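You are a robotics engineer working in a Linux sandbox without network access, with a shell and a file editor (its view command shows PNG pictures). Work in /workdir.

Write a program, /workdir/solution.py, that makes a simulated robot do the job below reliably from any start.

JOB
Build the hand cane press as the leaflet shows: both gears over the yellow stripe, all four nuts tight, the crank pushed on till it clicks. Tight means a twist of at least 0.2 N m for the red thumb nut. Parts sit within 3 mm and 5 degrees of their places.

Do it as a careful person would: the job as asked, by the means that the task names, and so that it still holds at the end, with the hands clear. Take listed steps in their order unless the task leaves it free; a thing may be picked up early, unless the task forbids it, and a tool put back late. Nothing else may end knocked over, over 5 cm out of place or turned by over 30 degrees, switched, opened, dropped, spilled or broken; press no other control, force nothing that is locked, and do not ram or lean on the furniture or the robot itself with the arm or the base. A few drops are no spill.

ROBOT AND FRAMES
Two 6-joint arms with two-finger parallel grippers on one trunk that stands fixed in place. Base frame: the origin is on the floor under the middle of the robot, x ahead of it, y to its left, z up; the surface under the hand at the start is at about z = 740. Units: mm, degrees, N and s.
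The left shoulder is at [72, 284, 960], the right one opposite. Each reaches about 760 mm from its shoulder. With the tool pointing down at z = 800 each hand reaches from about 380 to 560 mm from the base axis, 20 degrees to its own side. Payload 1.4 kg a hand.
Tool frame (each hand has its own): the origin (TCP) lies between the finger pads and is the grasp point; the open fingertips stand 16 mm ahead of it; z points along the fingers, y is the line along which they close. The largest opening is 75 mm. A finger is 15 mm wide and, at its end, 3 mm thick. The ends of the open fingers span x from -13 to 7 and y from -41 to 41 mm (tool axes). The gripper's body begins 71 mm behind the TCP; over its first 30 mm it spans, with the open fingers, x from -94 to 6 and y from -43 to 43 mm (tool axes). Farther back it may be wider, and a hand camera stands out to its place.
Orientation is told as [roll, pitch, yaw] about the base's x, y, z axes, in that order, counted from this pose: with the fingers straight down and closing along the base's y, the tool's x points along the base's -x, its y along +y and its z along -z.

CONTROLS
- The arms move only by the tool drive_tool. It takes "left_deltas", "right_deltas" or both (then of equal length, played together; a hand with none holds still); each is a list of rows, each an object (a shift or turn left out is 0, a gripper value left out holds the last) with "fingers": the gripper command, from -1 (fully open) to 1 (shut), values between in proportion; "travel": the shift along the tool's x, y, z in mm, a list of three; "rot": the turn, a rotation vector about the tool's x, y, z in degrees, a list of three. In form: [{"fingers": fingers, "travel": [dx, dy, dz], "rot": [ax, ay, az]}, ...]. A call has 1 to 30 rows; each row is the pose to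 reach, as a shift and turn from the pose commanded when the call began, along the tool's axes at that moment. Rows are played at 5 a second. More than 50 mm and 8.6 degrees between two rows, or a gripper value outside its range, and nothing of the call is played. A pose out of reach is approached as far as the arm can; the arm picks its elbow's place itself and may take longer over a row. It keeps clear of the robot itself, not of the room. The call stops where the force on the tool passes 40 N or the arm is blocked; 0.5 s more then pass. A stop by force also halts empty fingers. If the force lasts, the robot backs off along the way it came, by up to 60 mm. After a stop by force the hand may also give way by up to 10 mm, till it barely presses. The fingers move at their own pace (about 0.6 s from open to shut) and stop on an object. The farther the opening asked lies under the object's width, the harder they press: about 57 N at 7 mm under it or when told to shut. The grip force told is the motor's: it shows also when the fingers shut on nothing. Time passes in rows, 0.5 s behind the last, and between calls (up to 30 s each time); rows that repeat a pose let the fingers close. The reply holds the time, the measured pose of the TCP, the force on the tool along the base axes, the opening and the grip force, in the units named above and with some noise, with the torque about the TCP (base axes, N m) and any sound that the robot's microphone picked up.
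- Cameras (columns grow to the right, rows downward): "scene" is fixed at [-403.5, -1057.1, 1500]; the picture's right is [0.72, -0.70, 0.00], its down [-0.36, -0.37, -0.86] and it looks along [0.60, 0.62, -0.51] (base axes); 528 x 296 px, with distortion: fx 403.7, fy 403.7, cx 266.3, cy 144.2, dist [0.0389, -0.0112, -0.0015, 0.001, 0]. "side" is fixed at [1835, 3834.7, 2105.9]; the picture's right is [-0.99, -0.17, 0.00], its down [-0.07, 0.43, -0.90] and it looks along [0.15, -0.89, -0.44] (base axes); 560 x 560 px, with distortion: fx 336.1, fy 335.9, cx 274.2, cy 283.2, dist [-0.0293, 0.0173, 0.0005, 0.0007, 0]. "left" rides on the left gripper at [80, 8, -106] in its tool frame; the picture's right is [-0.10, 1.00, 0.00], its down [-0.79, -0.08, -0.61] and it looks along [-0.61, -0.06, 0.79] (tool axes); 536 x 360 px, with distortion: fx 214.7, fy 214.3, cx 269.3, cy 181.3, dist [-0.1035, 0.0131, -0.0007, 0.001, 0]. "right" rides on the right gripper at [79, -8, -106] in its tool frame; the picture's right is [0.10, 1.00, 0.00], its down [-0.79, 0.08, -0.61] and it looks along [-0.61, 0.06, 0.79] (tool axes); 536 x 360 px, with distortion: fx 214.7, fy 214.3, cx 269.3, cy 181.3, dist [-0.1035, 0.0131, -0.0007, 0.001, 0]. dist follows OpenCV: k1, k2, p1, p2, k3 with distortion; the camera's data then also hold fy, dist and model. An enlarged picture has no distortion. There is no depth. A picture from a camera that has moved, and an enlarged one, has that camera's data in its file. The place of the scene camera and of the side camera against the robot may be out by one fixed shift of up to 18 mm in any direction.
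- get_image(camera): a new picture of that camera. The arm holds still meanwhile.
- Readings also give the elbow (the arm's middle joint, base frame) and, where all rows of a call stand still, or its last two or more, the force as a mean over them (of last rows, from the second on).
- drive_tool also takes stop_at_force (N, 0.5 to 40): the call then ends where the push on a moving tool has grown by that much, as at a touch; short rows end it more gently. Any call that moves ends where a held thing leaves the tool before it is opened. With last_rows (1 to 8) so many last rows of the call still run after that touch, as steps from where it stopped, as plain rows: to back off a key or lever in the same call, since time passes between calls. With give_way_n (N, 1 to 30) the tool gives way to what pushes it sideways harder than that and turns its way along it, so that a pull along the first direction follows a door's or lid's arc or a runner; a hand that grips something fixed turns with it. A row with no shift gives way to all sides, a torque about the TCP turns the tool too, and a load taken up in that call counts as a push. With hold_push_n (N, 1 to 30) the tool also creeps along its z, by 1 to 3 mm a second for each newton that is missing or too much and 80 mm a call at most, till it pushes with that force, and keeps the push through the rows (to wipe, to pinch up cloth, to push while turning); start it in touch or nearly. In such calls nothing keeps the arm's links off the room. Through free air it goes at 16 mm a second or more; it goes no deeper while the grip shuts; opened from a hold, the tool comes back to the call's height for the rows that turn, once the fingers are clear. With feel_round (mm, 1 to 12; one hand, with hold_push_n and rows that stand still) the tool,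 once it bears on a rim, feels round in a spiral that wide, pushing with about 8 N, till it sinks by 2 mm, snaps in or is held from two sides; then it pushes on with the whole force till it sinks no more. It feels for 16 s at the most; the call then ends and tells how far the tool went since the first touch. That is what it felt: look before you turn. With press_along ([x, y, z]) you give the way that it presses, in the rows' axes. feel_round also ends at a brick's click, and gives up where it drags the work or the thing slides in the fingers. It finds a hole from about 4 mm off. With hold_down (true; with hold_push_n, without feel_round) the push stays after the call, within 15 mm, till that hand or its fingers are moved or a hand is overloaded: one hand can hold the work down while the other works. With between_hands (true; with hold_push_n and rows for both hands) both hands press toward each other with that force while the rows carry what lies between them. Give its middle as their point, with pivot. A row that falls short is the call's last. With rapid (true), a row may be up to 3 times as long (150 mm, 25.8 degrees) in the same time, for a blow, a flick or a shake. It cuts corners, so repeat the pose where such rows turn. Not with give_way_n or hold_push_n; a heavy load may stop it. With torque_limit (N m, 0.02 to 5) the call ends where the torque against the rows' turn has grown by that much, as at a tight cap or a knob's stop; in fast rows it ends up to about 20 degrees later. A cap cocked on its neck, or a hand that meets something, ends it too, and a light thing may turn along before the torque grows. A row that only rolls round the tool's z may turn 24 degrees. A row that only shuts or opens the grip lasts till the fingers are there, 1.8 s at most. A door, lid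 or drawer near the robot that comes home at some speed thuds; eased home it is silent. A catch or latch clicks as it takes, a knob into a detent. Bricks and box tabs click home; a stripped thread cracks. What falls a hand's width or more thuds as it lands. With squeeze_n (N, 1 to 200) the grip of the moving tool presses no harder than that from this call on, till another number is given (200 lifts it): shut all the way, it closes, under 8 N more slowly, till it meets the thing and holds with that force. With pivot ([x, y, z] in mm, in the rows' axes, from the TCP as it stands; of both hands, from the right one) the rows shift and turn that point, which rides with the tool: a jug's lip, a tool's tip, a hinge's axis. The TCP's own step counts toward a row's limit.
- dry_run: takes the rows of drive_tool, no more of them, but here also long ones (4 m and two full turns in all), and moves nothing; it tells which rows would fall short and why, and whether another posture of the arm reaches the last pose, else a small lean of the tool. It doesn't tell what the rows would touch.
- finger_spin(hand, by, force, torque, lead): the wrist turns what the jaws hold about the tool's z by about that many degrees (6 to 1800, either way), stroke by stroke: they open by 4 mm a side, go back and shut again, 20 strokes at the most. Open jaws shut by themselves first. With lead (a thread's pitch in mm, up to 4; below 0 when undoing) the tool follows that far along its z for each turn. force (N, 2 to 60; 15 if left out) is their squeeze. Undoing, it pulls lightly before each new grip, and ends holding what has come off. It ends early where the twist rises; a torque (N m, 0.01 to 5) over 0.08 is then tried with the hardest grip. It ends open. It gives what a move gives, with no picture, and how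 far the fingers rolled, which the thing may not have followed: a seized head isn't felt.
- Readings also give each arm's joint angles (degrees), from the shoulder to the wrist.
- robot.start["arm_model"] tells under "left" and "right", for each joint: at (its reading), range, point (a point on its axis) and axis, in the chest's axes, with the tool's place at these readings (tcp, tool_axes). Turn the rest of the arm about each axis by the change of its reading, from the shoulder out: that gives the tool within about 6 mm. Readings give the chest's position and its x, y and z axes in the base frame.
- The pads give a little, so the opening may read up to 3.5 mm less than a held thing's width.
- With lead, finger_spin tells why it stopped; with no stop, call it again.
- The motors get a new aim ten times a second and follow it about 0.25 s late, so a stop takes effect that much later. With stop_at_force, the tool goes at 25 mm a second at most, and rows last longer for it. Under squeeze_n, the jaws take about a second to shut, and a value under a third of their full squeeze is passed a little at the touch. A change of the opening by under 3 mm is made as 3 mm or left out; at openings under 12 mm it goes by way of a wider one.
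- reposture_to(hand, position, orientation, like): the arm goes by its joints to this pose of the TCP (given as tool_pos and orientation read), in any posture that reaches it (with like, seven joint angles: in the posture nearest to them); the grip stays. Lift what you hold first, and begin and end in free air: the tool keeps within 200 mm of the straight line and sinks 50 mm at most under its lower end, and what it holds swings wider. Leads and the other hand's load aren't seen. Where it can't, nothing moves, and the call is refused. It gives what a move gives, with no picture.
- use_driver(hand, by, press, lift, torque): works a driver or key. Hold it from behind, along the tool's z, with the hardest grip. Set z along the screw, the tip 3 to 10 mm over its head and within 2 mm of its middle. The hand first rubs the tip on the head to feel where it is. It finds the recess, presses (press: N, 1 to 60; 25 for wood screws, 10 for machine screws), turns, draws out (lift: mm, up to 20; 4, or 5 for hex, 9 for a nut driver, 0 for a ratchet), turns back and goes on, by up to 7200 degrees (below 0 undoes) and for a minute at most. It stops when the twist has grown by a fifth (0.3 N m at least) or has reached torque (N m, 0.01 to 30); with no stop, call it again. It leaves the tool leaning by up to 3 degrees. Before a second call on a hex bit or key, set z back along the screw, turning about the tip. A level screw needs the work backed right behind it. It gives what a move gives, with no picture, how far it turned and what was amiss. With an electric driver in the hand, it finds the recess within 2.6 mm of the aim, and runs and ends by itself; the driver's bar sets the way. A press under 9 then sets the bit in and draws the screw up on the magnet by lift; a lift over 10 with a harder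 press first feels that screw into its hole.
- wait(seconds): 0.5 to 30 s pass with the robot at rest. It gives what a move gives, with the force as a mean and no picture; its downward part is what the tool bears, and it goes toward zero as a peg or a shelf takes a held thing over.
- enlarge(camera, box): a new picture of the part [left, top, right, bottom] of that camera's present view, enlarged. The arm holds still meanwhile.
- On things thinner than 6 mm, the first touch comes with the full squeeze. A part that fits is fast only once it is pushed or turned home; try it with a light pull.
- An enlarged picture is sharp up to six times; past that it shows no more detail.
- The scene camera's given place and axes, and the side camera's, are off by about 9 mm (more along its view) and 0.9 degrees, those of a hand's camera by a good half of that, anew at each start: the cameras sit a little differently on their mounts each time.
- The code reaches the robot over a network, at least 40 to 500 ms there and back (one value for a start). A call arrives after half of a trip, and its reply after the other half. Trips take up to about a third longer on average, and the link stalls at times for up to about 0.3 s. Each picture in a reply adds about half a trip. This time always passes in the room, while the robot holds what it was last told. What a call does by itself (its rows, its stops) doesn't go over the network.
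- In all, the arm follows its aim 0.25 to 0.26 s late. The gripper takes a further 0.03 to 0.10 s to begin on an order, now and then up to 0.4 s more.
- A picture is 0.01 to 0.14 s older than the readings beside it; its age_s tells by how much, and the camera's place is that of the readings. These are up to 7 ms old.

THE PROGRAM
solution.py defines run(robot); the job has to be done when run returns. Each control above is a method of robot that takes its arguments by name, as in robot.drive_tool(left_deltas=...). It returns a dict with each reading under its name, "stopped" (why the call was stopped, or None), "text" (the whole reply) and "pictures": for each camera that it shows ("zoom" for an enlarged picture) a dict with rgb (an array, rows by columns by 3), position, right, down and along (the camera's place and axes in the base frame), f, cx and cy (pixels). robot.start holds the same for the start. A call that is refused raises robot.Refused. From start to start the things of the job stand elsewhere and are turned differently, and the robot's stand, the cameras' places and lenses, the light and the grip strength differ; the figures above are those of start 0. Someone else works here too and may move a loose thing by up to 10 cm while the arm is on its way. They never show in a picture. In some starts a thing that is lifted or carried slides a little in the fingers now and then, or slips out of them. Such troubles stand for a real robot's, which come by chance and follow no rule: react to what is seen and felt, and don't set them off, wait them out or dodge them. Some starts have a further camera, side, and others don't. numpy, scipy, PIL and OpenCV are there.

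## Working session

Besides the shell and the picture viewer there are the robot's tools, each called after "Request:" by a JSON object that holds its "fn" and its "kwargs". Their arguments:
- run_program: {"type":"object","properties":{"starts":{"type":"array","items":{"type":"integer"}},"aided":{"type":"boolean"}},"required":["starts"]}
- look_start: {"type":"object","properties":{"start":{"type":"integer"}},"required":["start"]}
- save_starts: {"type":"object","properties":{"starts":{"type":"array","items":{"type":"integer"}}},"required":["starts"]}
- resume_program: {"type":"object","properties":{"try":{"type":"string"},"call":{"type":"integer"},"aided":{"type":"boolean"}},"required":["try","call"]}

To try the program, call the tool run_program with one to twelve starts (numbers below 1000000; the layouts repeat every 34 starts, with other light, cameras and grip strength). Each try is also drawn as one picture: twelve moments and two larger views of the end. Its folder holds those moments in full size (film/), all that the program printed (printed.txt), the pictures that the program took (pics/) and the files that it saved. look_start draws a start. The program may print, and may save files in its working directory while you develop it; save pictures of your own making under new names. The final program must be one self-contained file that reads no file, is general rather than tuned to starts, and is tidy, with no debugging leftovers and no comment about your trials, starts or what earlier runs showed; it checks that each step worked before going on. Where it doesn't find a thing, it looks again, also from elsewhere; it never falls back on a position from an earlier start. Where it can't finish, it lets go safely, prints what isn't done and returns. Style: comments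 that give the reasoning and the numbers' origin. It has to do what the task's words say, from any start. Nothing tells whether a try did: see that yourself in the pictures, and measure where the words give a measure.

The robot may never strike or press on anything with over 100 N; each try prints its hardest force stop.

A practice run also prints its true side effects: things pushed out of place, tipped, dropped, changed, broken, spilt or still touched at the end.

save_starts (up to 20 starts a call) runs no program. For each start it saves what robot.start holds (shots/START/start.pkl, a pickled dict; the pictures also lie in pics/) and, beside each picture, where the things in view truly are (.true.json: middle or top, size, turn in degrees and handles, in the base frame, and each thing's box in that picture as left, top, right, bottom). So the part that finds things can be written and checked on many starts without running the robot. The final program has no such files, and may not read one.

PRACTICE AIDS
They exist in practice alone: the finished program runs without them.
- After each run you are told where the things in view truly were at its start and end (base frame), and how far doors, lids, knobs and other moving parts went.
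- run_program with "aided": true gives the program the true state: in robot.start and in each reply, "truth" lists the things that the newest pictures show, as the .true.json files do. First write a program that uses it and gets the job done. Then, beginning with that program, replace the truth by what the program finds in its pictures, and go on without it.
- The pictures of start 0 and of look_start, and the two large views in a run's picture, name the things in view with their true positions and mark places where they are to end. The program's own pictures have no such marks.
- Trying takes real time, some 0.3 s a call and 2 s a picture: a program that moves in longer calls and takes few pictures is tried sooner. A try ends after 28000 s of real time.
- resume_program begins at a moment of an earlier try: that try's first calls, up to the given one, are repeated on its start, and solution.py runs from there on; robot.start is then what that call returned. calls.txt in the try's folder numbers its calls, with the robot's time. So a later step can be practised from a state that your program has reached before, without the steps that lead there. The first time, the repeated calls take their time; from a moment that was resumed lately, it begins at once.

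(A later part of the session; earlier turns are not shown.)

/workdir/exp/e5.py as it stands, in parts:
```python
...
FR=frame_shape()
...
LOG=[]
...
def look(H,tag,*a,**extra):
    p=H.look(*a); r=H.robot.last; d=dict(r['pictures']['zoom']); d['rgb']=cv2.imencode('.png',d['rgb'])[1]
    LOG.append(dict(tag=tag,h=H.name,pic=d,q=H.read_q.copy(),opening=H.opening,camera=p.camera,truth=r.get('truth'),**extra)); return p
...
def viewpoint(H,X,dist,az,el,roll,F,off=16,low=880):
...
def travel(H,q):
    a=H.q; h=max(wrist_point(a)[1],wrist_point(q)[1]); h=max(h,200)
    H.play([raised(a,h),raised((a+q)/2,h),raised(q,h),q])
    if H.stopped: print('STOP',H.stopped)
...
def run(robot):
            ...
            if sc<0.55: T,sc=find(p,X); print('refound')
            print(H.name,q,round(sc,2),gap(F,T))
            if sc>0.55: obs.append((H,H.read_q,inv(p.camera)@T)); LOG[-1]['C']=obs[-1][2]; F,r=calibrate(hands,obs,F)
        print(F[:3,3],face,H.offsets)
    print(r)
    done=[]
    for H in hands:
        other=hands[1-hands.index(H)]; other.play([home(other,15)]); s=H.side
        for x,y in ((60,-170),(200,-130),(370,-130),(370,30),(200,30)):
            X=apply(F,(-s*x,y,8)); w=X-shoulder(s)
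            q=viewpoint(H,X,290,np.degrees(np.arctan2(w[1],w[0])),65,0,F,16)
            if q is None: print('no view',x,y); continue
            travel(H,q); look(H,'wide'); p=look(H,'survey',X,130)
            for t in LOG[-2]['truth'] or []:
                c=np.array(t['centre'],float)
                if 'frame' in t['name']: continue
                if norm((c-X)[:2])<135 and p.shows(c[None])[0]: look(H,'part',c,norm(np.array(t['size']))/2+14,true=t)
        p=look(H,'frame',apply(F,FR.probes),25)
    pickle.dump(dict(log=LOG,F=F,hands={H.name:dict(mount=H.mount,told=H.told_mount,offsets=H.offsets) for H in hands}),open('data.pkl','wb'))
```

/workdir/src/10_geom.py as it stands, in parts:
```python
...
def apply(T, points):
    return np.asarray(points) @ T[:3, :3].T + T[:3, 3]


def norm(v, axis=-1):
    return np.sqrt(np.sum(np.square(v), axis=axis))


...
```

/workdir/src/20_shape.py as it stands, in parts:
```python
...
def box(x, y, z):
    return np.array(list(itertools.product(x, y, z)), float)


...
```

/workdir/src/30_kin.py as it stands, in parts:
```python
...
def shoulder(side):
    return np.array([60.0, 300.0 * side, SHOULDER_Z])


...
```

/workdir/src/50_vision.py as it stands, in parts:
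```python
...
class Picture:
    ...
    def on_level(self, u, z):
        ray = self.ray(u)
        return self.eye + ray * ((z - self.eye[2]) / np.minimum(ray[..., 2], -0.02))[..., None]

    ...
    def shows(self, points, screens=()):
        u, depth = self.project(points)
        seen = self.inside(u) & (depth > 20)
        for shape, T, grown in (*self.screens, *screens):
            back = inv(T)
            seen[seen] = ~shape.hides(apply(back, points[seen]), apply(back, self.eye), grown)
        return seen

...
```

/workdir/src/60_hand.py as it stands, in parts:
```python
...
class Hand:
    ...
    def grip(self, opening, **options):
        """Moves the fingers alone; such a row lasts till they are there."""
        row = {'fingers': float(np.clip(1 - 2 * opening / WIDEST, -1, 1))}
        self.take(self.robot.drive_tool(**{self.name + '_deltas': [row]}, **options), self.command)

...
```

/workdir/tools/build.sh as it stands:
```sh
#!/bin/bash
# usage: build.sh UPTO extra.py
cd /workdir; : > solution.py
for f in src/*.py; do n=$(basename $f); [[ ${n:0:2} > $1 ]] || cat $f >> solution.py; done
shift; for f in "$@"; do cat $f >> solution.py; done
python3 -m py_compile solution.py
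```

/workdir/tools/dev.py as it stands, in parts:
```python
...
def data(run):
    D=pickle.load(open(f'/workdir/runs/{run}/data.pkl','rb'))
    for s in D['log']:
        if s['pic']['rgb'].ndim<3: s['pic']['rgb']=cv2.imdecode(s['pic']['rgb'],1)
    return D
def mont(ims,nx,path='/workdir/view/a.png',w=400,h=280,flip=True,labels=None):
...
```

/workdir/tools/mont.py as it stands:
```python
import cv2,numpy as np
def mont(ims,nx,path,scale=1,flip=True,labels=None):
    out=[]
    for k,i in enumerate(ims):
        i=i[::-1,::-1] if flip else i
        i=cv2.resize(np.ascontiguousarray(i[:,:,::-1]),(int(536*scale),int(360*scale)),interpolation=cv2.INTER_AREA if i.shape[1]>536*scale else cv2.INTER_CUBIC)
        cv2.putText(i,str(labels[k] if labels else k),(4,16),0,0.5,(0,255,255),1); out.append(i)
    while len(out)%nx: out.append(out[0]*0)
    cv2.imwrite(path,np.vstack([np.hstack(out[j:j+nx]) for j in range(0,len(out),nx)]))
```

View /workdir/view/a.png

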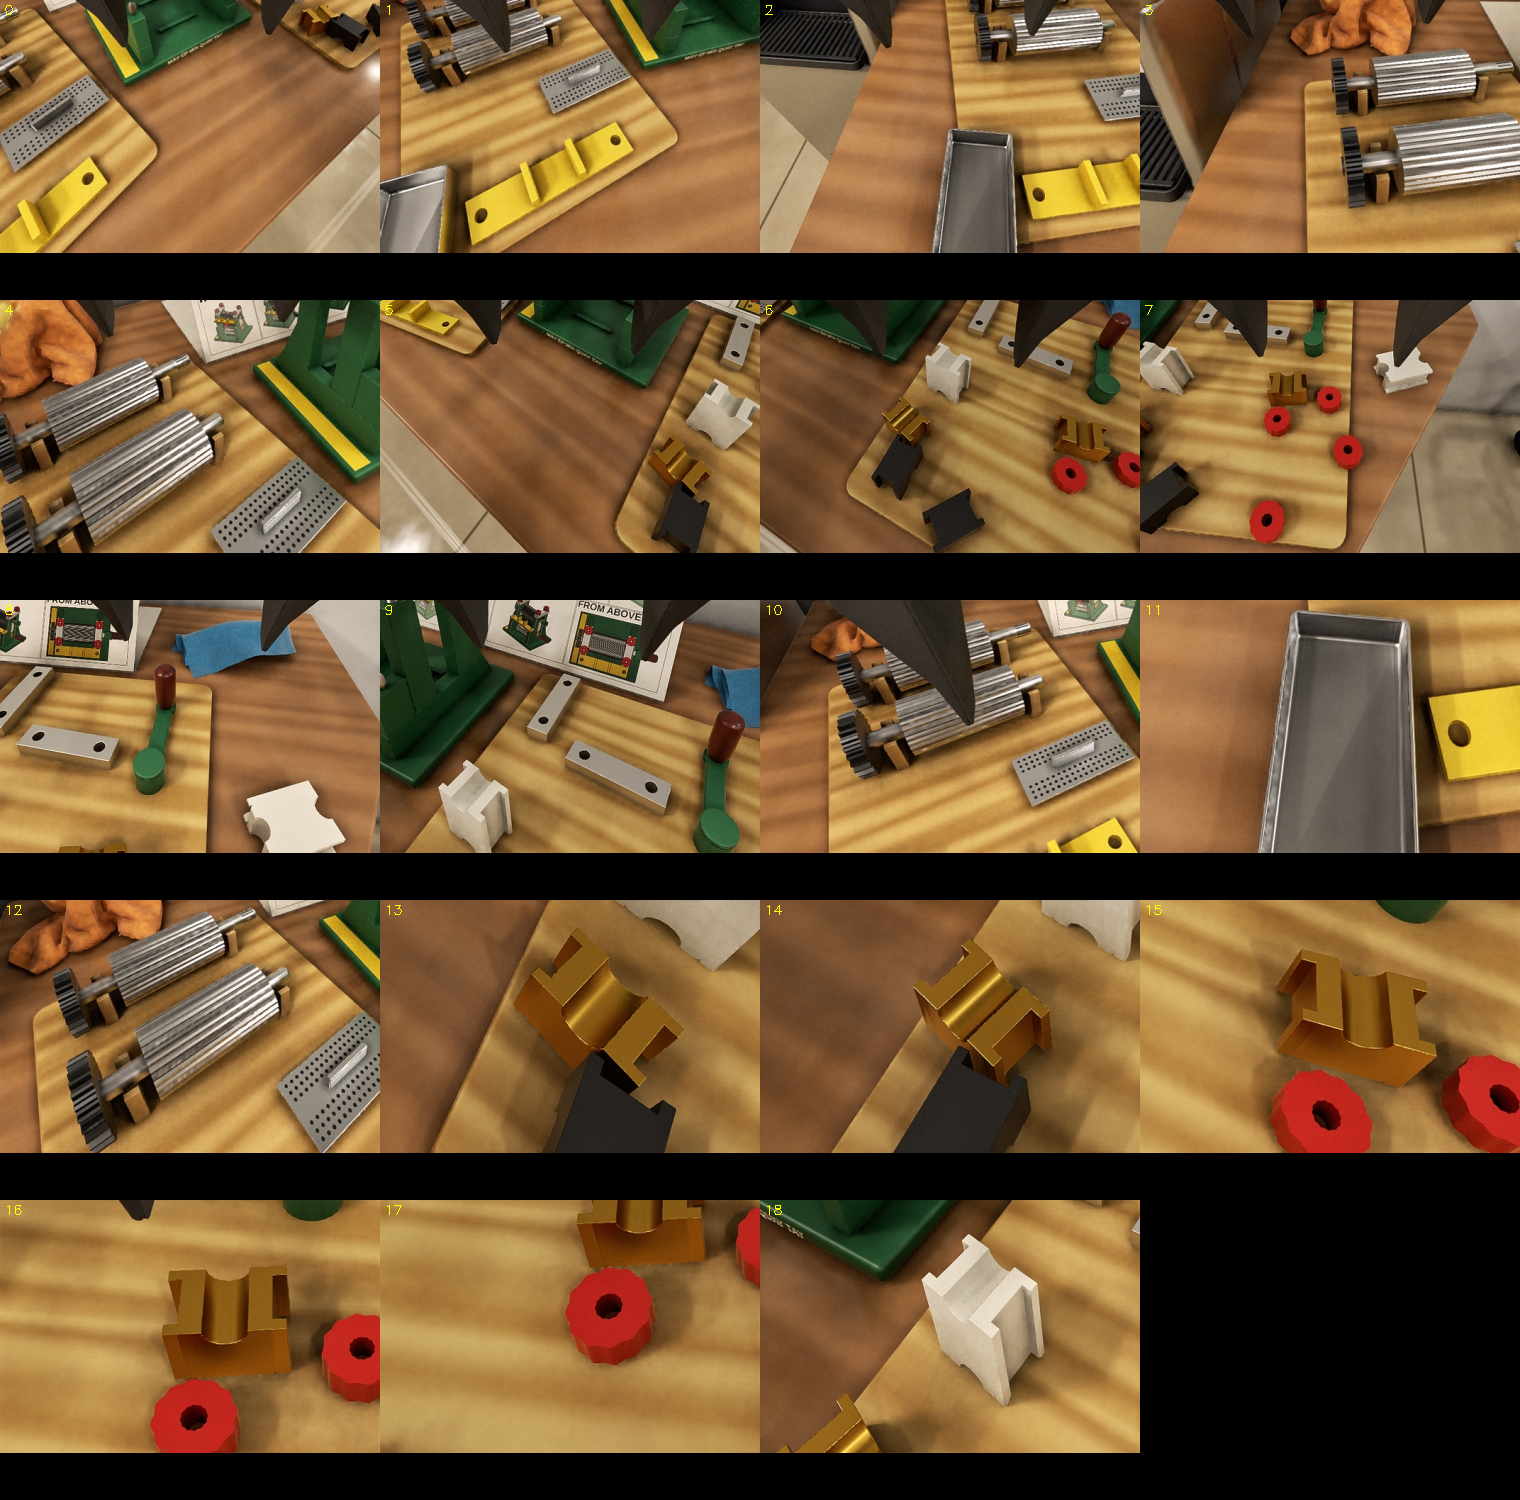

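```bash
cd /workdir; python3 - <<'E'
s=open('exp/e5.py').read()
s=s.replace("LOG=[]\n","LOG=[]\ndef print(*a): pass\n")
a=s.index("        for x,y in ((60,-170)"); b=s.index("    pickle.dump")
s=s[:a]+'''        for x,y in ((50,-170),(200,-160),(360,-160),(360,10),(200,10)):
            X=apply(F,(-s*x,y,8)); w=X-shoulder(s)
            q=viewpoint(H,X,310,np.degrees(np.arctan2(w[1],w[0])),65,0,F,14)
            if q is None: continue
            travel(H,q); look(H,'wide'); p=look(H,'survey',X,120); tr=LOG[-2]['truth'] or []
            for t in tr:
                c=np.array(t['centre'],float)
                if 'frame' in t['name'] or 'nut' in t['name']: continue
                if norm((c-X)[:2])<135 and p.shows(c[None])[0]: look(H,'part',c,norm(np.array(t['size']))/2+10,true=t)
            r,g,b=(p.rgb+6).transpose(2,0,1)
            for name,m,rad in (('red thumb nut',r>2.6*g,28),('press crank',g>1.2*r,75)):
                n,lab,st,cc=cv2.connectedComponentsWithStats(m.astype(np.uint8))
                for a,c in zip(st[1:,4],p.on_level(cc[1:],760)):
                    if a>200 and norm((c-X)[:2])<135 and norm((c-F[:3,3])[:2])>150 and s<0: look(H,'part',c,rad,true=dict(name=name,centre=None))
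            if x<300: look(H,'frame2',apply(F,FR.probes),10)
        travel(H,home(H,0))
        for o in (40,15):
            H.grip(o); look(H,'fing',apply(H.tool,box((-60,8),(-65,65),(-48,16))),5)
        H.grip(75)
'''+s[b:]
open('exp/e5.py','w').write(s)
E
tools/build.sh 60 exp/e5.py
```

```text
(no output)
```

Request:
{"fn": "run_program", "kwargs": {"starts": [2,3,4,5,9,10,12,17,20,21,22,25], "aided": true}}

```text
start 2: the program ran to its end; ended at 103 s after 116 calls; force stops 0; side effects: none; picture: runs/014_start2/film.png
truly, at the start (base frame, mm): short-shafted roller middle [599.0, 357.0, 780.0], turned -115.0 degrees; hand press frame middle [613.0, 90.0, 831.0], turned -90.0 degrees; long-shafted roller middle [690.0, 363.0, 780.0], turned -117.0 degrees; juice pan middle [428.0, 442.0, 761.0], turned 150.0 degrees; pulp strainer middle [536.0, 264.0, 758.0], turned -78.0 degrees; feed plate middle [447.0, 317.0, 760.0], turned -78.0 degrees; brass bearing block middle [509.0, -67.0, 762.0], turned -2.0 degrees; white spacer block middle [581.0, -80.0, 775.0], turned -90.0 degrees; black top block middle [412.0, -72.0, 761.0], turned 46.0 degrees; clamp bridge middle [664.0, -80.0, 755.0], turned -90.0 degrees; brass bearing block middle [506.0, -155.0, 762.0], turned -90.0 degrees; white spacer block middle [555.0, -246.0, 775.0], turned 122.0 degrees; black top block middle [431.0, -155.0, 761.0], turned -90.0 degrees; clamp bridge middle [664.0, -155.0, 755.0], turned -90.0 degrees; red thumb nut middle [431.0, -217.0, 756.0], turned -90.0 degrees; red thumb nut middle [438.0, -298.0, 751.0], turned 145.0 degrees
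truly, at the end (base frame, mm): short-shafted roller middle [599.0, 357.0, 780.0], turned -115.0 degrees; hand press frame middle [613.0, 90.0, 831.0], turned -90.0 degrees; long-shafted roller middle [690.0, 363.0, 780.0], turned -117.0 degrees; juice pan middle [428.0, 442.0, 761.0], turned 150.0 degrees; pulp strainer middle [536.0, 264.0, 758.0], turned -78.0 degrees; feed plate middle [447.0, 317.0, 760.0], turned -78.0 degrees; brass bearing block middle [509.0, -67.0, 762.0], turned -2.0 degrees; white spacer block middle [581.0, -80.0, 775.0], turned -90.0 degrees; black top block middle [412.0, -72.0, 761.0], turned 46.0 degrees; clamp bridge middle [664.0, -80.0, 755.0], turned -90.0 degrees; brass bearing block middle [506.0, -155.0, 762.0], turned -90.0 degrees; white spacer block middle [555.0, -246.0, 775.0], turned 122.0 degrees; black top block middle [431.0, -155.0, 761.0], turned -90.0 degrees; clamp bridge middle [664.0, -155.0, 755.0], turned -90.0 degrees; red thumb nut middle [431.0, -217.0, 756.0], turned -90.0 degrees; red thumb nut middle [438.0, -298.0, 751.0], turned 145.0 degrees

start 3: the program ran to its end; ended at 135 s after 115 calls; force stops 0; side effects: none; picture: runs/014_start3/film.png
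truly, at the start (base frame, mm): short-shafted roller middle [599.0, 407.0, 780.0], turned -124.0 degrees; hand press frame middle [598.0, 139.0, 831.0], turned -89.0 degrees; long-shafted roller middle [690.0, 414.0, 780.0], turned -127.0 degrees; juice pan middle [508.0, 445.0, 761.0], turned -78.0 degrees; pulp strainer middle [536.0, 314.0, 758.0], turned -78.0 degrees; feed plate middle [397.0, 396.0, 757.0], turned -70.0 degrees; brass bearing block middle [475.0, -5.0, 762.0], turned -157.0 degrees; white spacer block middle [663.0, -237.0, 775.0], turned -83.0 degrees; black top block middle [426.0, -45.0, 761.0], turned 168.0 degrees; clamp bridge middle [664.0, -30.0, 755.0], turned -90.0 degrees; brass bearing block middle [528.0, -122.0, 762.0], turned -144.0 degrees; white spacer block middle [518.0, -177.0, 775.0], turned 87.0 degrees; black top block middle [439.0, -199.0, 761.0], turned 84.0 degrees; clamp bridge middle [632.0, -116.0, 755.0], turned 103.0 degrees; red thumb nut middle [524.0, -19.0, 756.0], turned 58.0 degrees; red thumb nut middle [465.0, -248.0, 752.0], turned 2.0 degrees
truly, at the end (base frame, mm): short-shafted roller middle [599.0, 407.0, 780.0], turned -124.0 degrees; hand press frame middle [598.0, 139.0, 831.0], turned -89.0 degrees; long-shafted roller middle [690.0, 414.0, 780.0], turned -127.0 degrees; juice pan middle [508.0, 445.0, 761.0], turned -78.0 degrees; pulp strainer middle [536.0, 314.0, 758.0], turned -78.0 degrees; feed plate middle [397.0, 396.0, 757.0], turned -70.0 degrees; brass bearing block middle [475.0, -5.0, 762.0], turned -157.0 degrees; white spacer block middle [663.0, -237.0, 775.0], turned -83.0 degrees; black top block middle [426.0, -45.0, 761.0], turned 168.0 degrees; clamp bridge middle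 [664.0, -30.0, 755.0], turned -90.0 degrees; brass bearing block middle [528.0, -122.0, 762.0], turned -144.0 degrees; white spacer block middle [518.0, -177.0, 775.0], turned 87.0 degrees; black top block middle [439.0, -199.0, 761.0], turned 84.0 degrees; clamp bridge middle [632.0, -116.0, 755.0], turned 103.0 degrees; red thumb nut middle [524.0, -19.0, 756.0], turned 58.0 degrees; red thumb nut middle [465.0, -248.0, 752.0], turned 2.0 degrees

start 4: the program ran to its end; ended at 122 s after 116 calls; force stops 0; side effects: none; picture: runs/014_start4/film.png
truly, at the start (base frame, mm): short-shafted roller middle [599.0, 307.0, 780.0], turned -118.0 degrees; hand press frame middle [613.0, 40.0, 831.0], turned -90.0 degrees; long-shafted roller middle [690.0, 313.0, 780.0], turned -121.0 degrees; juice pan middle [508.0, 345.0, 761.0], turned -78.0 degrees; pulp strainer middle [536.0, 214.0, 758.0], turned -78.0 degrees; feed plate middle [447.0, 267.0, 760.0], turned -78.0 degrees; brass bearing block middle [468.0, -75.0, 758.0], turned -108.0 degrees; white spacer block middle [476.0, -138.0, 775.0], turned -124.0 degrees; black top block middle [431.0, -130.0, 761.0], turned -90.0 degrees; clamp bridge middle [664.0, -130.0, 755.0], turned -90.0 degrees; brass bearing block middle [506.0, -205.0, 762.0], turned -90.0 degrees; white spacer block middle [548.0, -235.0, 775.0], turned 66.0 degrees; black top block middle [478.0, -258.0, 761.0], turned -170.0 degrees; clamp bridge middle [623.0, -202.0, 755.0], turned -154.0 degrees; red thumb nut middle [409.0, -257.0, 756.0], turned -35.0 degrees; red thumb nut middle [397.0, -312.0, 756.0], turned -112.0 degrees
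truly, at the end (base frame, mm): short-shafted roller middle [599.0, 307.0, 780.0], turned -118.0 degrees; hand press frame middle [613.0, 40.0, 831.0], turned -90.0 degrees; long-shafted roller middle [690.0, 313.0, 780.0], turned -121.0 degrees; juice pan middle [508.0, 345.0, 761.0], turned -78.0 degrees; pulp strainer middle [536.0, 214.0, 758.0], turned -78.0 degrees; feed plate middle [447.0, 267.0, 760.0], turned -78.0 degrees; brass bearing block middle [468.0, -75.0, 758.0], turned -108.0 degrees; white spacer block middle [476.0, -138.0, 775.0], turned -124.0 degrees; black top block middle [431.0, -130.0, 761.0], turned -90.0 degrees; clamp bridge middle [664.0, -130.0, 755.0], turned -90.0 degrees; brass bearing block middle [506.0, -205.0, 762.0], turned -90.0 degrees; white spacer block middle [548.0, -235.0, 775.0], turned 66.0 degrees; black top block middle [478.0, -258.0, 761.0], turned -170.0 degrees; clamp bridge middle [623.0, -202.0, 755.0], turned -154.0 degrees; red thumb nut middle [409.0, -257.0, 756.0], turned -35.0 degrees; red thumb nut middle [397.0, -312.0, 756.0], turned -112.0 degrees

start 5: the program ran to its end; ended at 114 s after 114 calls; force stops 0; side effects: none; picture: runs/014_start5/film.png
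truly, at the start (base frame, mm): short-shafted roller middle [599.0, 307.0, 780.0], turned -122.0 degrees; hand press frame middle [606.0, 38.0, 831.0], turned -91.0 degrees; long-shafted roller middle [690.0, 313.0, 780.0], turned -125.0 degrees; juice pan middle [508.0, 345.0, 761.0], turned -78.0 degrees; pulp strainer middle [536.0, 214.0, 758.0], turned -78.0 degrees; feed plate middle [393.0, 283.0, 757.0], turned 88.0 degrees; brass bearing block middle [399.0, -268.0, 762.0], turned -94.0 degrees; white spacer block middle [549.0, -102.0, 775.0], turned -118.0 degrees; black top block middle [470.0, -78.0, 758.0], turned 150.0 degrees; clamp bridge middle [664.0, -130.0, 755.0], turned -90.0 degrees; brass bearing block middle [534.0, -231.0, 762.0], turned 68.0 degrees; white spacer block middle [510.0, -156.0, 775.0], turned 64.0 degrees; black top block middle [473.0, -241.0, 761.0], turned 21.0 degrees; clamp bridge middle [643.0, -247.0, 755.0], turned 85.0 degrees; red thumb nut middle [405.0, -161.0, 756.0], turned 85.0 degrees; red thumb nut middle [706.0, -355.0, 752.0], turned 12.0 degrees
truly, at the end (base frame, mm): short-shafted roller middle [599.0, 307.0, 780.0], turned -122.0 degrees; hand press frame middle [606.0, 38.0, 831.0], turned -91.0 degrees; long-shafted roller middle [690.0, 313.0, 780.0], turned -125.0 degrees; juice pan middle [508.0, 345.0, 761.0], turned -78.0 degrees; pulp strainer middle [536.0, 214.0, 758.0], turned -78.0 degrees; feed plate middle [393.0, 283.0, 757.0], turned 88.0 degrees; brass bearing block middle [399.0, -268.0, 762.0], turned -94.0 degrees; white spacer block middle [549.0, -102.0, 775.0], turned -118.0 degrees; black top block middle [470.0, -78.0, 758.0], turned 150.0 degrees; clamp bridge middle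 [664.0, -130.0, 755.0], turned -90.0 degrees; brass bearing block middle [534.0, -231.0, 762.0], turned 68.0 degrees; white spacer block middle [510.0, -156.0, 775.0], turned 64.0 degrees; black top block middle [473.0, -241.0, 761.0], turned 21.0 degrees; clamp bridge middle [643.0, -247.0, 755.0], turned 85.0 degrees; red thumb nut middle [405.0, -161.0, 756.0], turned 85.0 degrees; red thumb nut middle [706.0, -355.0, 752.0], turned 12.0 degrees

start 9: the program ran to its end; ended at 86 s after 113 calls; force stops 0; side effects: none; picture: runs/014_start9/film.png
truly, at the start (base frame, mm): short-shafted roller middle [599.0, 307.0, 780.0], turned -121.0 degrees; hand press frame middle [613.0, 40.0, 831.0], turned -90.0 degrees; long-shafted roller middle [690.0, 313.0, 780.0], turned -124.0 degrees; juice pan middle [508.0, 345.0, 761.0], turned -78.0 degrees; pulp strainer middle [536.0, 214.0, 758.0], turned -78.0 degrees; feed plate middle [392.0, 324.0, 758.0], turned -103.0 degrees; brass bearing block middle [476.0, -146.0, 762.0], turned -105.0 degrees; white spacer block middle [473.0, -88.0, 771.0], turned -178.0 degrees; black top block middle [431.0, -130.0, 761.0], turned -90.0 degrees; clamp bridge middle [664.0, -130.0, 755.0], turned -90.0 degrees; brass bearing block middle [506.0, -205.0, 762.0], turned -90.0 degrees; white spacer block middle [485.0, -391.0, 753.0], turned 58.0 degrees; black top block middle [463.0, -256.0, 761.0], turned 153.0 degrees; clamp bridge middle [664.0, -205.0, 755.0], turned -90.0 degrees; red thumb nut middle [416.0, -194.0, 756.0], turned 94.0 degrees; red thumb nut middle [446.0, -81.0, 751.0], turned 67.0 degrees
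truly, at the end (base frame, mm): short-shafted roller middle [599.0, 307.0, 780.0], turned -121.0 degrees; hand press frame middle [613.0, 40.0, 831.0], turned -90.0 degrees; long-shafted roller middle [690.0, 313.0, 780.0], turned -124.0 degrees; juice pan middle [508.0, 345.0, 761.0], turned -78.0 degrees; pulp strainer middle [536.0, 214.0, 758.0], turned -78.0 degrees; feed plate middle [392.0, 324.0, 758.0], turned -103.0 degrees; brass bearing block middle [476.0, -146.0, 762.0], turned -105.0 degrees; white spacer block middle [473.0, -88.0, 771.0], turned -178.0 degrees; black top block middle [431.0, -130.0, 761.0], turned -90.0 degrees; clamp bridge middle [664.0, -130.0, 755.0], turned -90.0 degrees; brass bearing block middle [506.0, -205.0, 762.0], turned -90.0 degrees; white spacer block middle [485.0, -391.0, 753.0], turned 58.0 degrees; black top block middle [463.0, -256.0, 761.0], turned 153.0 degrees; clamp bridge middle [664.0, -205.0, 755.0], turned -90.0 degrees; red thumb nut middle [416.0, -194.0, 756.0], turned 94.0 degrees; red thumb nut middle [446.0, -81.0, 751.0], turned 67.0 degrees

start 10: the program ran to its end; ended at 101 s after 113 calls; force stops 0; side effects: none; picture: runs/014_start10/film.png
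truly, at the start (base frame, mm): short-shafted roller middle [540.0, 390.0, 780.0], turned -117.0 degrees; hand press frame middle [540.0, 84.0, 831.0], turned -87.0 degrees; long-shafted roller middle [631.0, 396.0, 780.0], turned -120.0 degrees; juice pan middle [450.0, 430.0, 761.0], turned -79.0 degrees; pulp strainer middle [476.0, 298.0, 758.0], turned -79.0 degrees; feed plate middle [357.0, 368.0, 760.0], turned 111.0 degrees; brass bearing block middle [419.0, -103.0, 762.0], turned -6.0 degrees; white spacer block middle [392.0, -293.0, 771.0], turned 168.0 degrees; black top block middle [381.0, -80.0, 761.0], turned -90.0 degrees; clamp bridge middle [547.0, -79.0, 755.0], turned 56.0 degrees; brass bearing block middle [501.0, -307.0, 758.0], turned -76.0 degrees; white spacer block middle [531.0, -155.0, 775.0], turned -90.0 degrees; black top block middle [365.0, -173.0, 761.0], turned 104.0 degrees; clamp bridge middle [614.0, -155.0, 755.0], turned -90.0 degrees; red thumb nut middle [381.0, -217.0, 756.0], turned -91.0 degrees; red thumb nut middle [359.0, -277.0, 756.0], turned 51.0 degrees
truly, at the end (base frame, mm): short-shafted roller middle [540.0, 390.0, 780.0], turned -117.0 degrees; hand press frame middle [540.0, 84.0, 831.0], turned -87.0 degrees; long-shafted roller middle [631.0, 396.0, 780.0], turned -120.0 degrees; juice pan middle [450.0, 430.0, 761.0], turned -79.0 degrees; pulp strainer middle [476.0, 298.0, 758.0], turned -79.0 degrees; feed plate middle [357.0, 368.0, 760.0], turned 111.0 degrees; brass bearing block middle [419.0, -103.0, 762.0], turned -6.0 degrees; white spacer block middle [392.0, -293.0, 771.0], turned 168.0 degrees; black top block middle [381.0, -80.0, 761.0], turned -90.0 degrees; clamp bridge middle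 [547.0, -79.0, 755.0], turned 56.0 degrees; brass bearing block middle [501.0, -307.0, 758.0], turned -76.0 degrees; white spacer block middle [531.0, -155.0, 775.0], turned -90.0 degrees; black top block middle [365.0, -173.0, 761.0], turned 104.0 degrees; clamp bridge middle [614.0, -155.0, 755.0], turned -90.0 degrees; red thumb nut middle [381.0, -217.0, 756.0], turned -91.0 degrees; red thumb nut middle [359.0, -277.0, 756.0], turned 51.0 degrees

start 12: the program ran to its end; ended at 101 s after 116 calls; force stops 0; side effects: none; picture: runs/014_start12/film.png
truly, at the start (base frame, mm): short-shafted roller middle [549.0, 257.0, 780.0], turned -118.0 degrees; hand press frame middle [563.0, -10.0, 831.0], turned -90.0 degrees; long-shafted roller middle [640.0, 263.0, 780.0], turned -121.0 degrees; juice pan middle [458.0, 295.0, 761.0], turned -78.0 degrees; pulp strainer middle [486.0, 164.0, 758.0], turned -78.0 degrees; feed plate middle [397.0, 217.0, 760.0], turned -78.0 degrees; brass bearing block middle [486.0, -127.0, 758.0], turned 84.0 degrees; white spacer block middle [531.0, -180.0, 775.0], turned -90.0 degrees; black top block middle [384.0, -197.0, 761.0], turned -17.0 degrees; clamp bridge middle [614.0, -180.0, 755.0], turned -90.0 degrees; brass bearing block middle [432.0, -275.0, 762.0], turned 101.0 degrees; white spacer block middle [509.0, -237.0, 775.0], turned 175.0 degrees; black top block middle [381.0, -255.0, 761.0], turned -90.0 degrees; clamp bridge middle [614.0, -255.0, 755.0], turned -90.0 degrees; red thumb nut middle [374.0, -299.0, 756.0], turned 7.0 degrees; red thumb nut middle [439.0, -317.0, 756.0], turned -90.0 degrees
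truly, at the end (base frame, mm): short-shafted roller middle [549.0, 257.0, 780.0], turned -118.0 degrees; hand press frame middle [563.0, -10.0, 831.0], turned -90.0 degrees; long-shafted roller middle [640.0, 263.0, 780.0], turned -121.0 degrees; juice pan middle [458.0, 295.0, 761.0], turned -78.0 degrees; pulp strainer middle [486.0, 164.0, 758.0], turned -78.0 degrees; feed plate middle [397.0, 217.0, 760.0], turned -78.0 degrees; brass bearing block middle [486.0, -127.0, 758.0], turned 84.0 degrees; white spacer block middle [531.0, -180.0, 775.0], turned -90.0 degrees; black top block middle [384.0, -197.0, 761.0], turned -17.0 degrees; clamp bridge middle [614.0, -180.0, 755.0], turned -90.0 degrees; brass bearing block middle [432.0, -275.0, 762.0], turned 101.0 degrees; white spacer block middle [509.0, -237.0, 775.0], turned 175.0 degrees; black top block middle [381.0, -255.0, 761.0], turned -90.0 degrees; clamp bridge middle [614.0, -255.0, 755.0], turned -90.0 degrees; red thumb nut middle [374.0, -299.0, 756.0], turned 7.0 degrees; red thumb nut middle [439.0, -317.0, 756.0], turned -90.0 degrees

start 17: the program ran to its end; ended at 89 s after 113 calls; force stops 0; side effects: none; picture: runs/014_start17/film.png
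truly, at the start (base frame, mm): short-shafted roller middle [599.0, 257.0, 780.0], turned -124.0 degrees; hand press frame middle [613.0, -13.0, 831.0], turned -89.0 degrees; long-shafted roller middle [690.0, 263.0, 780.0], turned -126.0 degrees; juice pan middle [454.0, 378.0, 758.0], turned 70.0 degrees; pulp strainer middle [536.0, 164.0, 758.0], turned -78.0 degrees; feed plate middle [400.0, 222.0, 757.0], turned -69.0 degrees; brass bearing block middle [478.0, -133.0, 760.0], turned -174.0 degrees; white spacer block middle [581.0, -180.0, 775.0], turned -90.0 degrees; black top block middle [431.0, -180.0, 761.0], turned -90.0 degrees; clamp bridge middle [664.0, -180.0, 755.0], turned -90.0 degrees; brass bearing block middle [517.0, -311.0, 762.0], turned -153.0 degrees; white spacer block middle [494.0, -206.0, 775.0], turned -60.0 degrees; black top block middle [410.0, -277.0, 761.0], turned -2.0 degrees; clamp bridge middle [664.0, -255.0, 755.0], turned -90.0 degrees; red thumb nut middle [407.0, -340.0, 756.0], turned -82.0 degrees; red thumb nut middle [489.0, -317.0, 756.0], turned -90.0 degrees
truly, at the end (base frame, mm): short-shafted roller middle [599.0, 257.0, 780.0], turned -124.0 degrees; hand press frame middle [613.0, -13.0, 831.0], turned -89.0 degrees; long-shafted roller middle [690.0, 263.0, 780.0], turned -126.0 degrees; juice pan middle [454.0, 378.0, 758.0], turned 70.0 degrees; pulp strainer middle [536.0, 164.0, 758.0], turned -78.0 degrees; feed plate middle [400.0, 222.0, 757.0], turned -69.0 degrees; brass bearing block middle [478.0, -133.0, 760.0], turned -174.0 degrees; white spacer block middle [581.0, -180.0, 775.0], turned -90.0 degrees; black top block middle [431.0, -180.0, 761.0], turned -90.0 degrees; clamp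 bridge middle [664.0, -180.0, 755.0], turned -90.0 degrees; brass bearing block middle [517.0, -311.0, 762.0], turned -153.0 degrees; white spacer block middle [494.0, -206.0, 775.0], turned -60.0 degrees; black top block middle [410.0, -277.0, 761.0], turned -2.0 degrees; clamp bridge middle [664.0, -255.0, 755.0], turned -90.0 degrees; red thumb nut middle [407.0, -340.0, 756.0], turned -82.0 degrees; red thumb nut middle [489.0, -317.0, 756.0], turned -90.0 degrees

start 20: the program ran to its end; ended at 84 s after 119 calls; force stops 0; side effects: none; picture: runs/014_start20/film.png
truly, at the start (base frame, mm): short-shafted roller middle [549.0, 407.0, 780.0], turned -123.0 degrees; hand press frame middle [554.0, 137.0, 831.0], turned -89.0 degrees; long-shafted roller middle [640.0, 414.0, 780.0], turned -125.0 degrees; juice pan middle [458.0, 445.0, 761.0], turned -78.0 degrees; pulp strainer middle [486.0, 314.0, 758.0], turned -78.0 degrees; feed plate middle [337.0, 429.0, 757.0], turned 94.0 degrees; brass bearing block middle [415.0, 23.0, 759.0], turned 172.0 degrees; white spacer block middle [469.0, -43.0, 775.0], turned 65.0 degrees; black top block middle [391.0, -36.0, 761.0], turned 173.0 degrees; clamp bridge middle [614.0, -30.0, 755.0], turned -90.0 degrees; brass bearing block middle [454.0, -97.0, 762.0], turned 169.0 degrees; white spacer block middle [505.0, -147.0, 775.0], turned -10.0 degrees; black top block middle [376.0, -93.0, 761.0], turned 179.0 degrees; clamp bridge middle [614.0, -105.0, 755.0], turned -90.0 degrees; red thumb nut middle [368.0, -148.0, 756.0], turned -162.0 degrees; red thumb nut middle [365.0, 19.0, 751.0], turned 143.0 degrees
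truly, at the end (base frame, mm): short-shafted roller middle [549.0, 407.0, 780.0], turned -123.0 degrees; hand press frame middle [554.0, 137.0, 831.0], turned -89.0 degrees; long-shafted roller middle [640.0, 414.0, 780.0], turned -125.0 degrees; juice pan middle [458.0, 445.0, 761.0], turned -78.0 degrees; pulp strainer middle [486.0, 314.0, 758.0], turned -78.0 degrees; feed plate middle [337.0, 429.0, 757.0], turned 94.0 degrees; brass bearing block middle [415.0, 23.0, 759.0], turned 172.0 degrees; white spacer block middle [469.0, -43.0, 775.0], turned 65.0 degrees; black top block middle [391.0, -36.0, 761.0], turned 173.0 degrees; clamp bridge middle [614.0, -30.0, 755.0], turned -90.0 degrees; brass bearing block middle [454.0, -97.0, 762.0], turned 169.0 degrees; white spacer block middle [505.0, -147.0, 775.0], turned -10.0 degrees; black top block middle [376.0, -93.0, 761.0], turned 179.0 degrees; clamp bridge middle [614.0, -105.0, 755.0], turned -90.0 degrees; red thumb nut middle [368.0, -148.0, 756.0], turned -162.0 degrees; red thumb nut middle [365.0, 19.0, 751.0], turned 143.0 degrees

start 21: the program ran to its end; ended at 131 s after 114 calls; force stops 0; side effects: none; picture: runs/014_start21/film.png
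truly, at the start (base frame, mm): short-shafted roller middle [480.0, 466.0, 780.0], turned -120.0 degrees; hand press frame middle [513.0, 190.0, 831.0], turned -90.0 degrees; long-shafted roller middle [570.0, 477.0, 780.0], turned -123.0 degrees; juice pan middle [300.0, 431.0, 761.0], turned -63.0 degrees; pulp strainer middle [420.0, 371.0, 758.0], turned -76.0 degrees; feed plate middle [425.0, 591.0, 757.0], turned -177.0 degrees; brass bearing block middle [311.0, -105.0, 762.0], turned -44.0 degrees; white spacer block middle [584.0, -236.0, 753.0], turned 130.0 degrees; black top block middle [331.0, 20.0, 761.0], turned -90.0 degrees; clamp bridge middle [492.0, 25.0, 755.0], turned 64.0 degrees; brass bearing block middle [406.0, -55.0, 762.0], turned -90.0 degrees; white spacer block middle [481.0, -55.0, 775.0], turned -90.0 degrees; black top block middle [325.0, -166.0, 761.0], turned 88.0 degrees; clamp bridge middle [564.0, -55.0, 755.0], turned -90.0 degrees; red thumb nut middle [360.0, 68.0, 751.0], turned 0.0 degrees; red thumb nut middle [329.0, -35.0, 756.0], turned 115.0 degrees
truly, at the end (base frame, mm): short-shafted roller middle [480.0, 466.0, 780.0], turned -120.0 degrees; hand press frame middle [513.0, 190.0, 831.0], turned -90.0 degrees; long-shafted roller middle [570.0, 477.0, 780.0], turned -123.0 degrees; juice pan middle [300.0, 431.0, 761.0], turned -63.0 degrees; pulp strainer middle [420.0, 371.0, 758.0], turned -76.0 degrees; feed plate middle [425.0, 591.0, 757.0], turned -177.0 degrees; brass bearing block middle [311.0, -105.0, 762.0], turned -44.0 degrees; white spacer block middle [584.0, -236.0, 753.0], turned 130.0 degrees; black top block middle [331.0, 20.0, 761.0], turned -90.0 degrees; clamp bridge middle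 [492.0, 25.0, 755.0], turned 64.0 degrees; brass bearing block middle [406.0, -55.0, 762.0], turned -90.0 degrees; white spacer block middle [481.0, -55.0, 775.0], turned -90.0 degrees; black top block middle [325.0, -166.0, 761.0], turned 88.0 degrees; clamp bridge middle [564.0, -55.0, 755.0], turned -90.0 degrees; red thumb nut middle [360.0, 68.0, 751.0], turned 0.0 degrees; red thumb nut middle [329.0, -35.0, 756.0], turned 115.0 degrees

start 22: the program ran to its end; ended at 83 s after 113 calls; force stops 0; side effects: none; picture: runs/014_start22/film.png
truly, at the start (base frame, mm): short-shafted roller middle [549.0, 357.0, 780.0], turned -110.0 degrees; hand press frame middle [584.0, 77.0, 831.0], turned -89.0 degrees; long-shafted roller middle [640.0, 363.0, 780.0], turned -113.0 degrees; juice pan middle [363.0, 417.0, 761.0], turned -158.0 degrees; pulp strainer middle [486.0, 264.0, 758.0], turned -78.0 degrees; feed plate middle [397.0, 317.0, 760.0], turned -78.0 degrees; brass bearing block middle [456.0, -80.0, 762.0], turned -90.0 degrees; white spacer block middle [500.0, -78.0, 775.0], turned 19.0 degrees; black top block middle [355.0, -91.0, 761.0], turned 136.0 degrees; clamp bridge middle [614.0, -80.0, 755.0], turned -90.0 degrees; brass bearing block middle [456.0, -155.0, 762.0], turned -90.0 degrees; white spacer block middle [487.0, -295.0, 771.0], turned -178.0 degrees; black top block middle [381.0, -155.0, 761.0], turned -90.0 degrees; clamp bridge middle [614.0, -155.0, 755.0], turned -90.0 degrees; red thumb nut middle [448.0, -30.0, 751.0], turned 139.0 degrees; red thumb nut middle [329.0, -264.0, 752.0], turned -179.0 degrees
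truly, at the end (base frame, mm): short-shafted roller middle [549.0, 357.0, 780.0], turned -110.0 degrees; hand press frame middle [584.0, 77.0, 831.0], turned -89.0 degrees; long-shafted roller middle [640.0, 363.0, 780.0], turned -113.0 degrees; juice pan middle [363.0, 417.0, 761.0], turned -158.0 degrees; pulp strainer middle [486.0, 264.0, 758.0], turned -78.0 degrees; feed plate middle [397.0, 317.0, 760.0], turned -78.0 degrees; brass bearing block middle [456.0, -80.0, 762.0], turned -90.0 degrees; white spacer block middle [500.0, -78.0, 775.0], turned 19.0 degrees; black top block middle [355.0, -91.0, 761.0], turned 136.0 degrees; clamp bridge middle [614.0, -80.0, 755.0], turned -90.0 degrees; brass bearing block middle [456.0, -155.0, 762.0], turned -90.0 degrees; white spacer block middle [487.0, -295.0, 771.0], turned -178.0 degrees; black top block middle [381.0, -155.0, 761.0], turned -90.0 degrees; clamp bridge middle [614.0, -155.0, 755.0], turned -90.0 degrees; red thumb nut middle [448.0, -30.0, 751.0], turned 139.0 degrees; red thumb nut middle [329.0, -264.0, 752.0], turned -179.0 degrees

start 25: the program ran to its end; ended at 108 s after 113 calls; force stops 0; side effects: none; picture: runs/014_start25/film.png
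truly, at the start (base frame, mm): short-shafted roller middle [549.0, 407.0, 780.0], turned -111.0 degrees; hand press frame middle [581.0, 132.0, 831.0], turned -90.0 degrees; long-shafted roller middle [640.0, 413.0, 780.0], turned -113.0 degrees; juice pan middle [377.0, 486.0, 761.0], turned -24.0 degrees; pulp strainer middle [486.0, 314.0, 758.0], turned -78.0 degrees; feed plate middle [397.0, 367.0, 760.0], turned -78.0 degrees; brass bearing block middle [456.0, -30.0, 762.0], turned -90.0 degrees; white spacer block middle [501.0, -12.0, 775.0], turned -42.0 degrees; black top block middle [401.0, 21.0, 758.0], turned 145.0 degrees; clamp bridge middle [614.0, -30.0, 755.0], turned -90.0 degrees; brass bearing block middle [456.0, -105.0, 762.0], turned -90.0 degrees; white spacer block middle [513.0, -271.0, 753.0], turned -30.0 degrees; black top block middle [381.0, -105.0, 761.0], turned -90.0 degrees; clamp bridge middle [518.0, -100.0, 755.0], turned -79.0 degrees; red thumb nut middle [360.0, -155.0, 756.0], turned 57.0 degrees; red thumb nut middle [439.0, -167.0, 756.0], turned -90.0 degrees
truly, at the end (base frame, mm): short-shafted roller middle [549.0, 407.0, 780.0], turned -111.0 degrees; hand press frame middle [581.0, 132.0, 831.0], turned -90.0 degrees; long-shafted roller middle [640.0, 413.0, 780.0], turned -113.0 degrees; juice pan middle [377.0, 486.0, 761.0], turned -24.0 degrees; pulp strainer middle [486.0, 314.0, 758.0], turned -78.0 degrees; feed plate middle [397.0, 367.0, 760.0], turned -78.0 degrees; brass bearing block middle [456.0, -30.0, 762.0], turned -90.0 degrees; white spacer block middle [501.0, -12.0, 775.0], turned -42.0 degrees; black top block middle [401.0, 21.0, 758.0], turned 145.0 degrees; clamp bridge middle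 [614.0, -30.0, 755.0], turned -90.0 degrees; brass bearing block middle [456.0, -105.0, 762.0], turned -90.0 degrees; white spacer block middle [513.0, -271.0, 753.0], turned -30.0 degrees; black top block middle [381.0, -105.0, 761.0], turned -90.0 degrees; clamp bridge middle [518.0, -100.0, 755.0], turned -79.0 degrees; red thumb nut middle [360.0, -155.0, 756.0], turned 57.0 degrees; red thumb nut middle [439.0, -167.0, 756.0], turned -90.0 degrees
```

```bash
cd /workdir; python3 - <<'E'
import sys; sys.path.insert(0,'/workdir/tools')
from dev import *
ims=[];lab=[]
for s in (2,3,4,5,9,10,12,17,20,21,22,25):
    L=data(f'014_start{s}')['log']
    S=[x for x in L if x['tag']=='survey']
    ims+=[S[1]['pic']['rgb'],S[6]['pic']['rgb']]; lab+=[s,s]
mont(ims,4,w=380,h=254,labels=lab)
E
```

```text
(no output)
```

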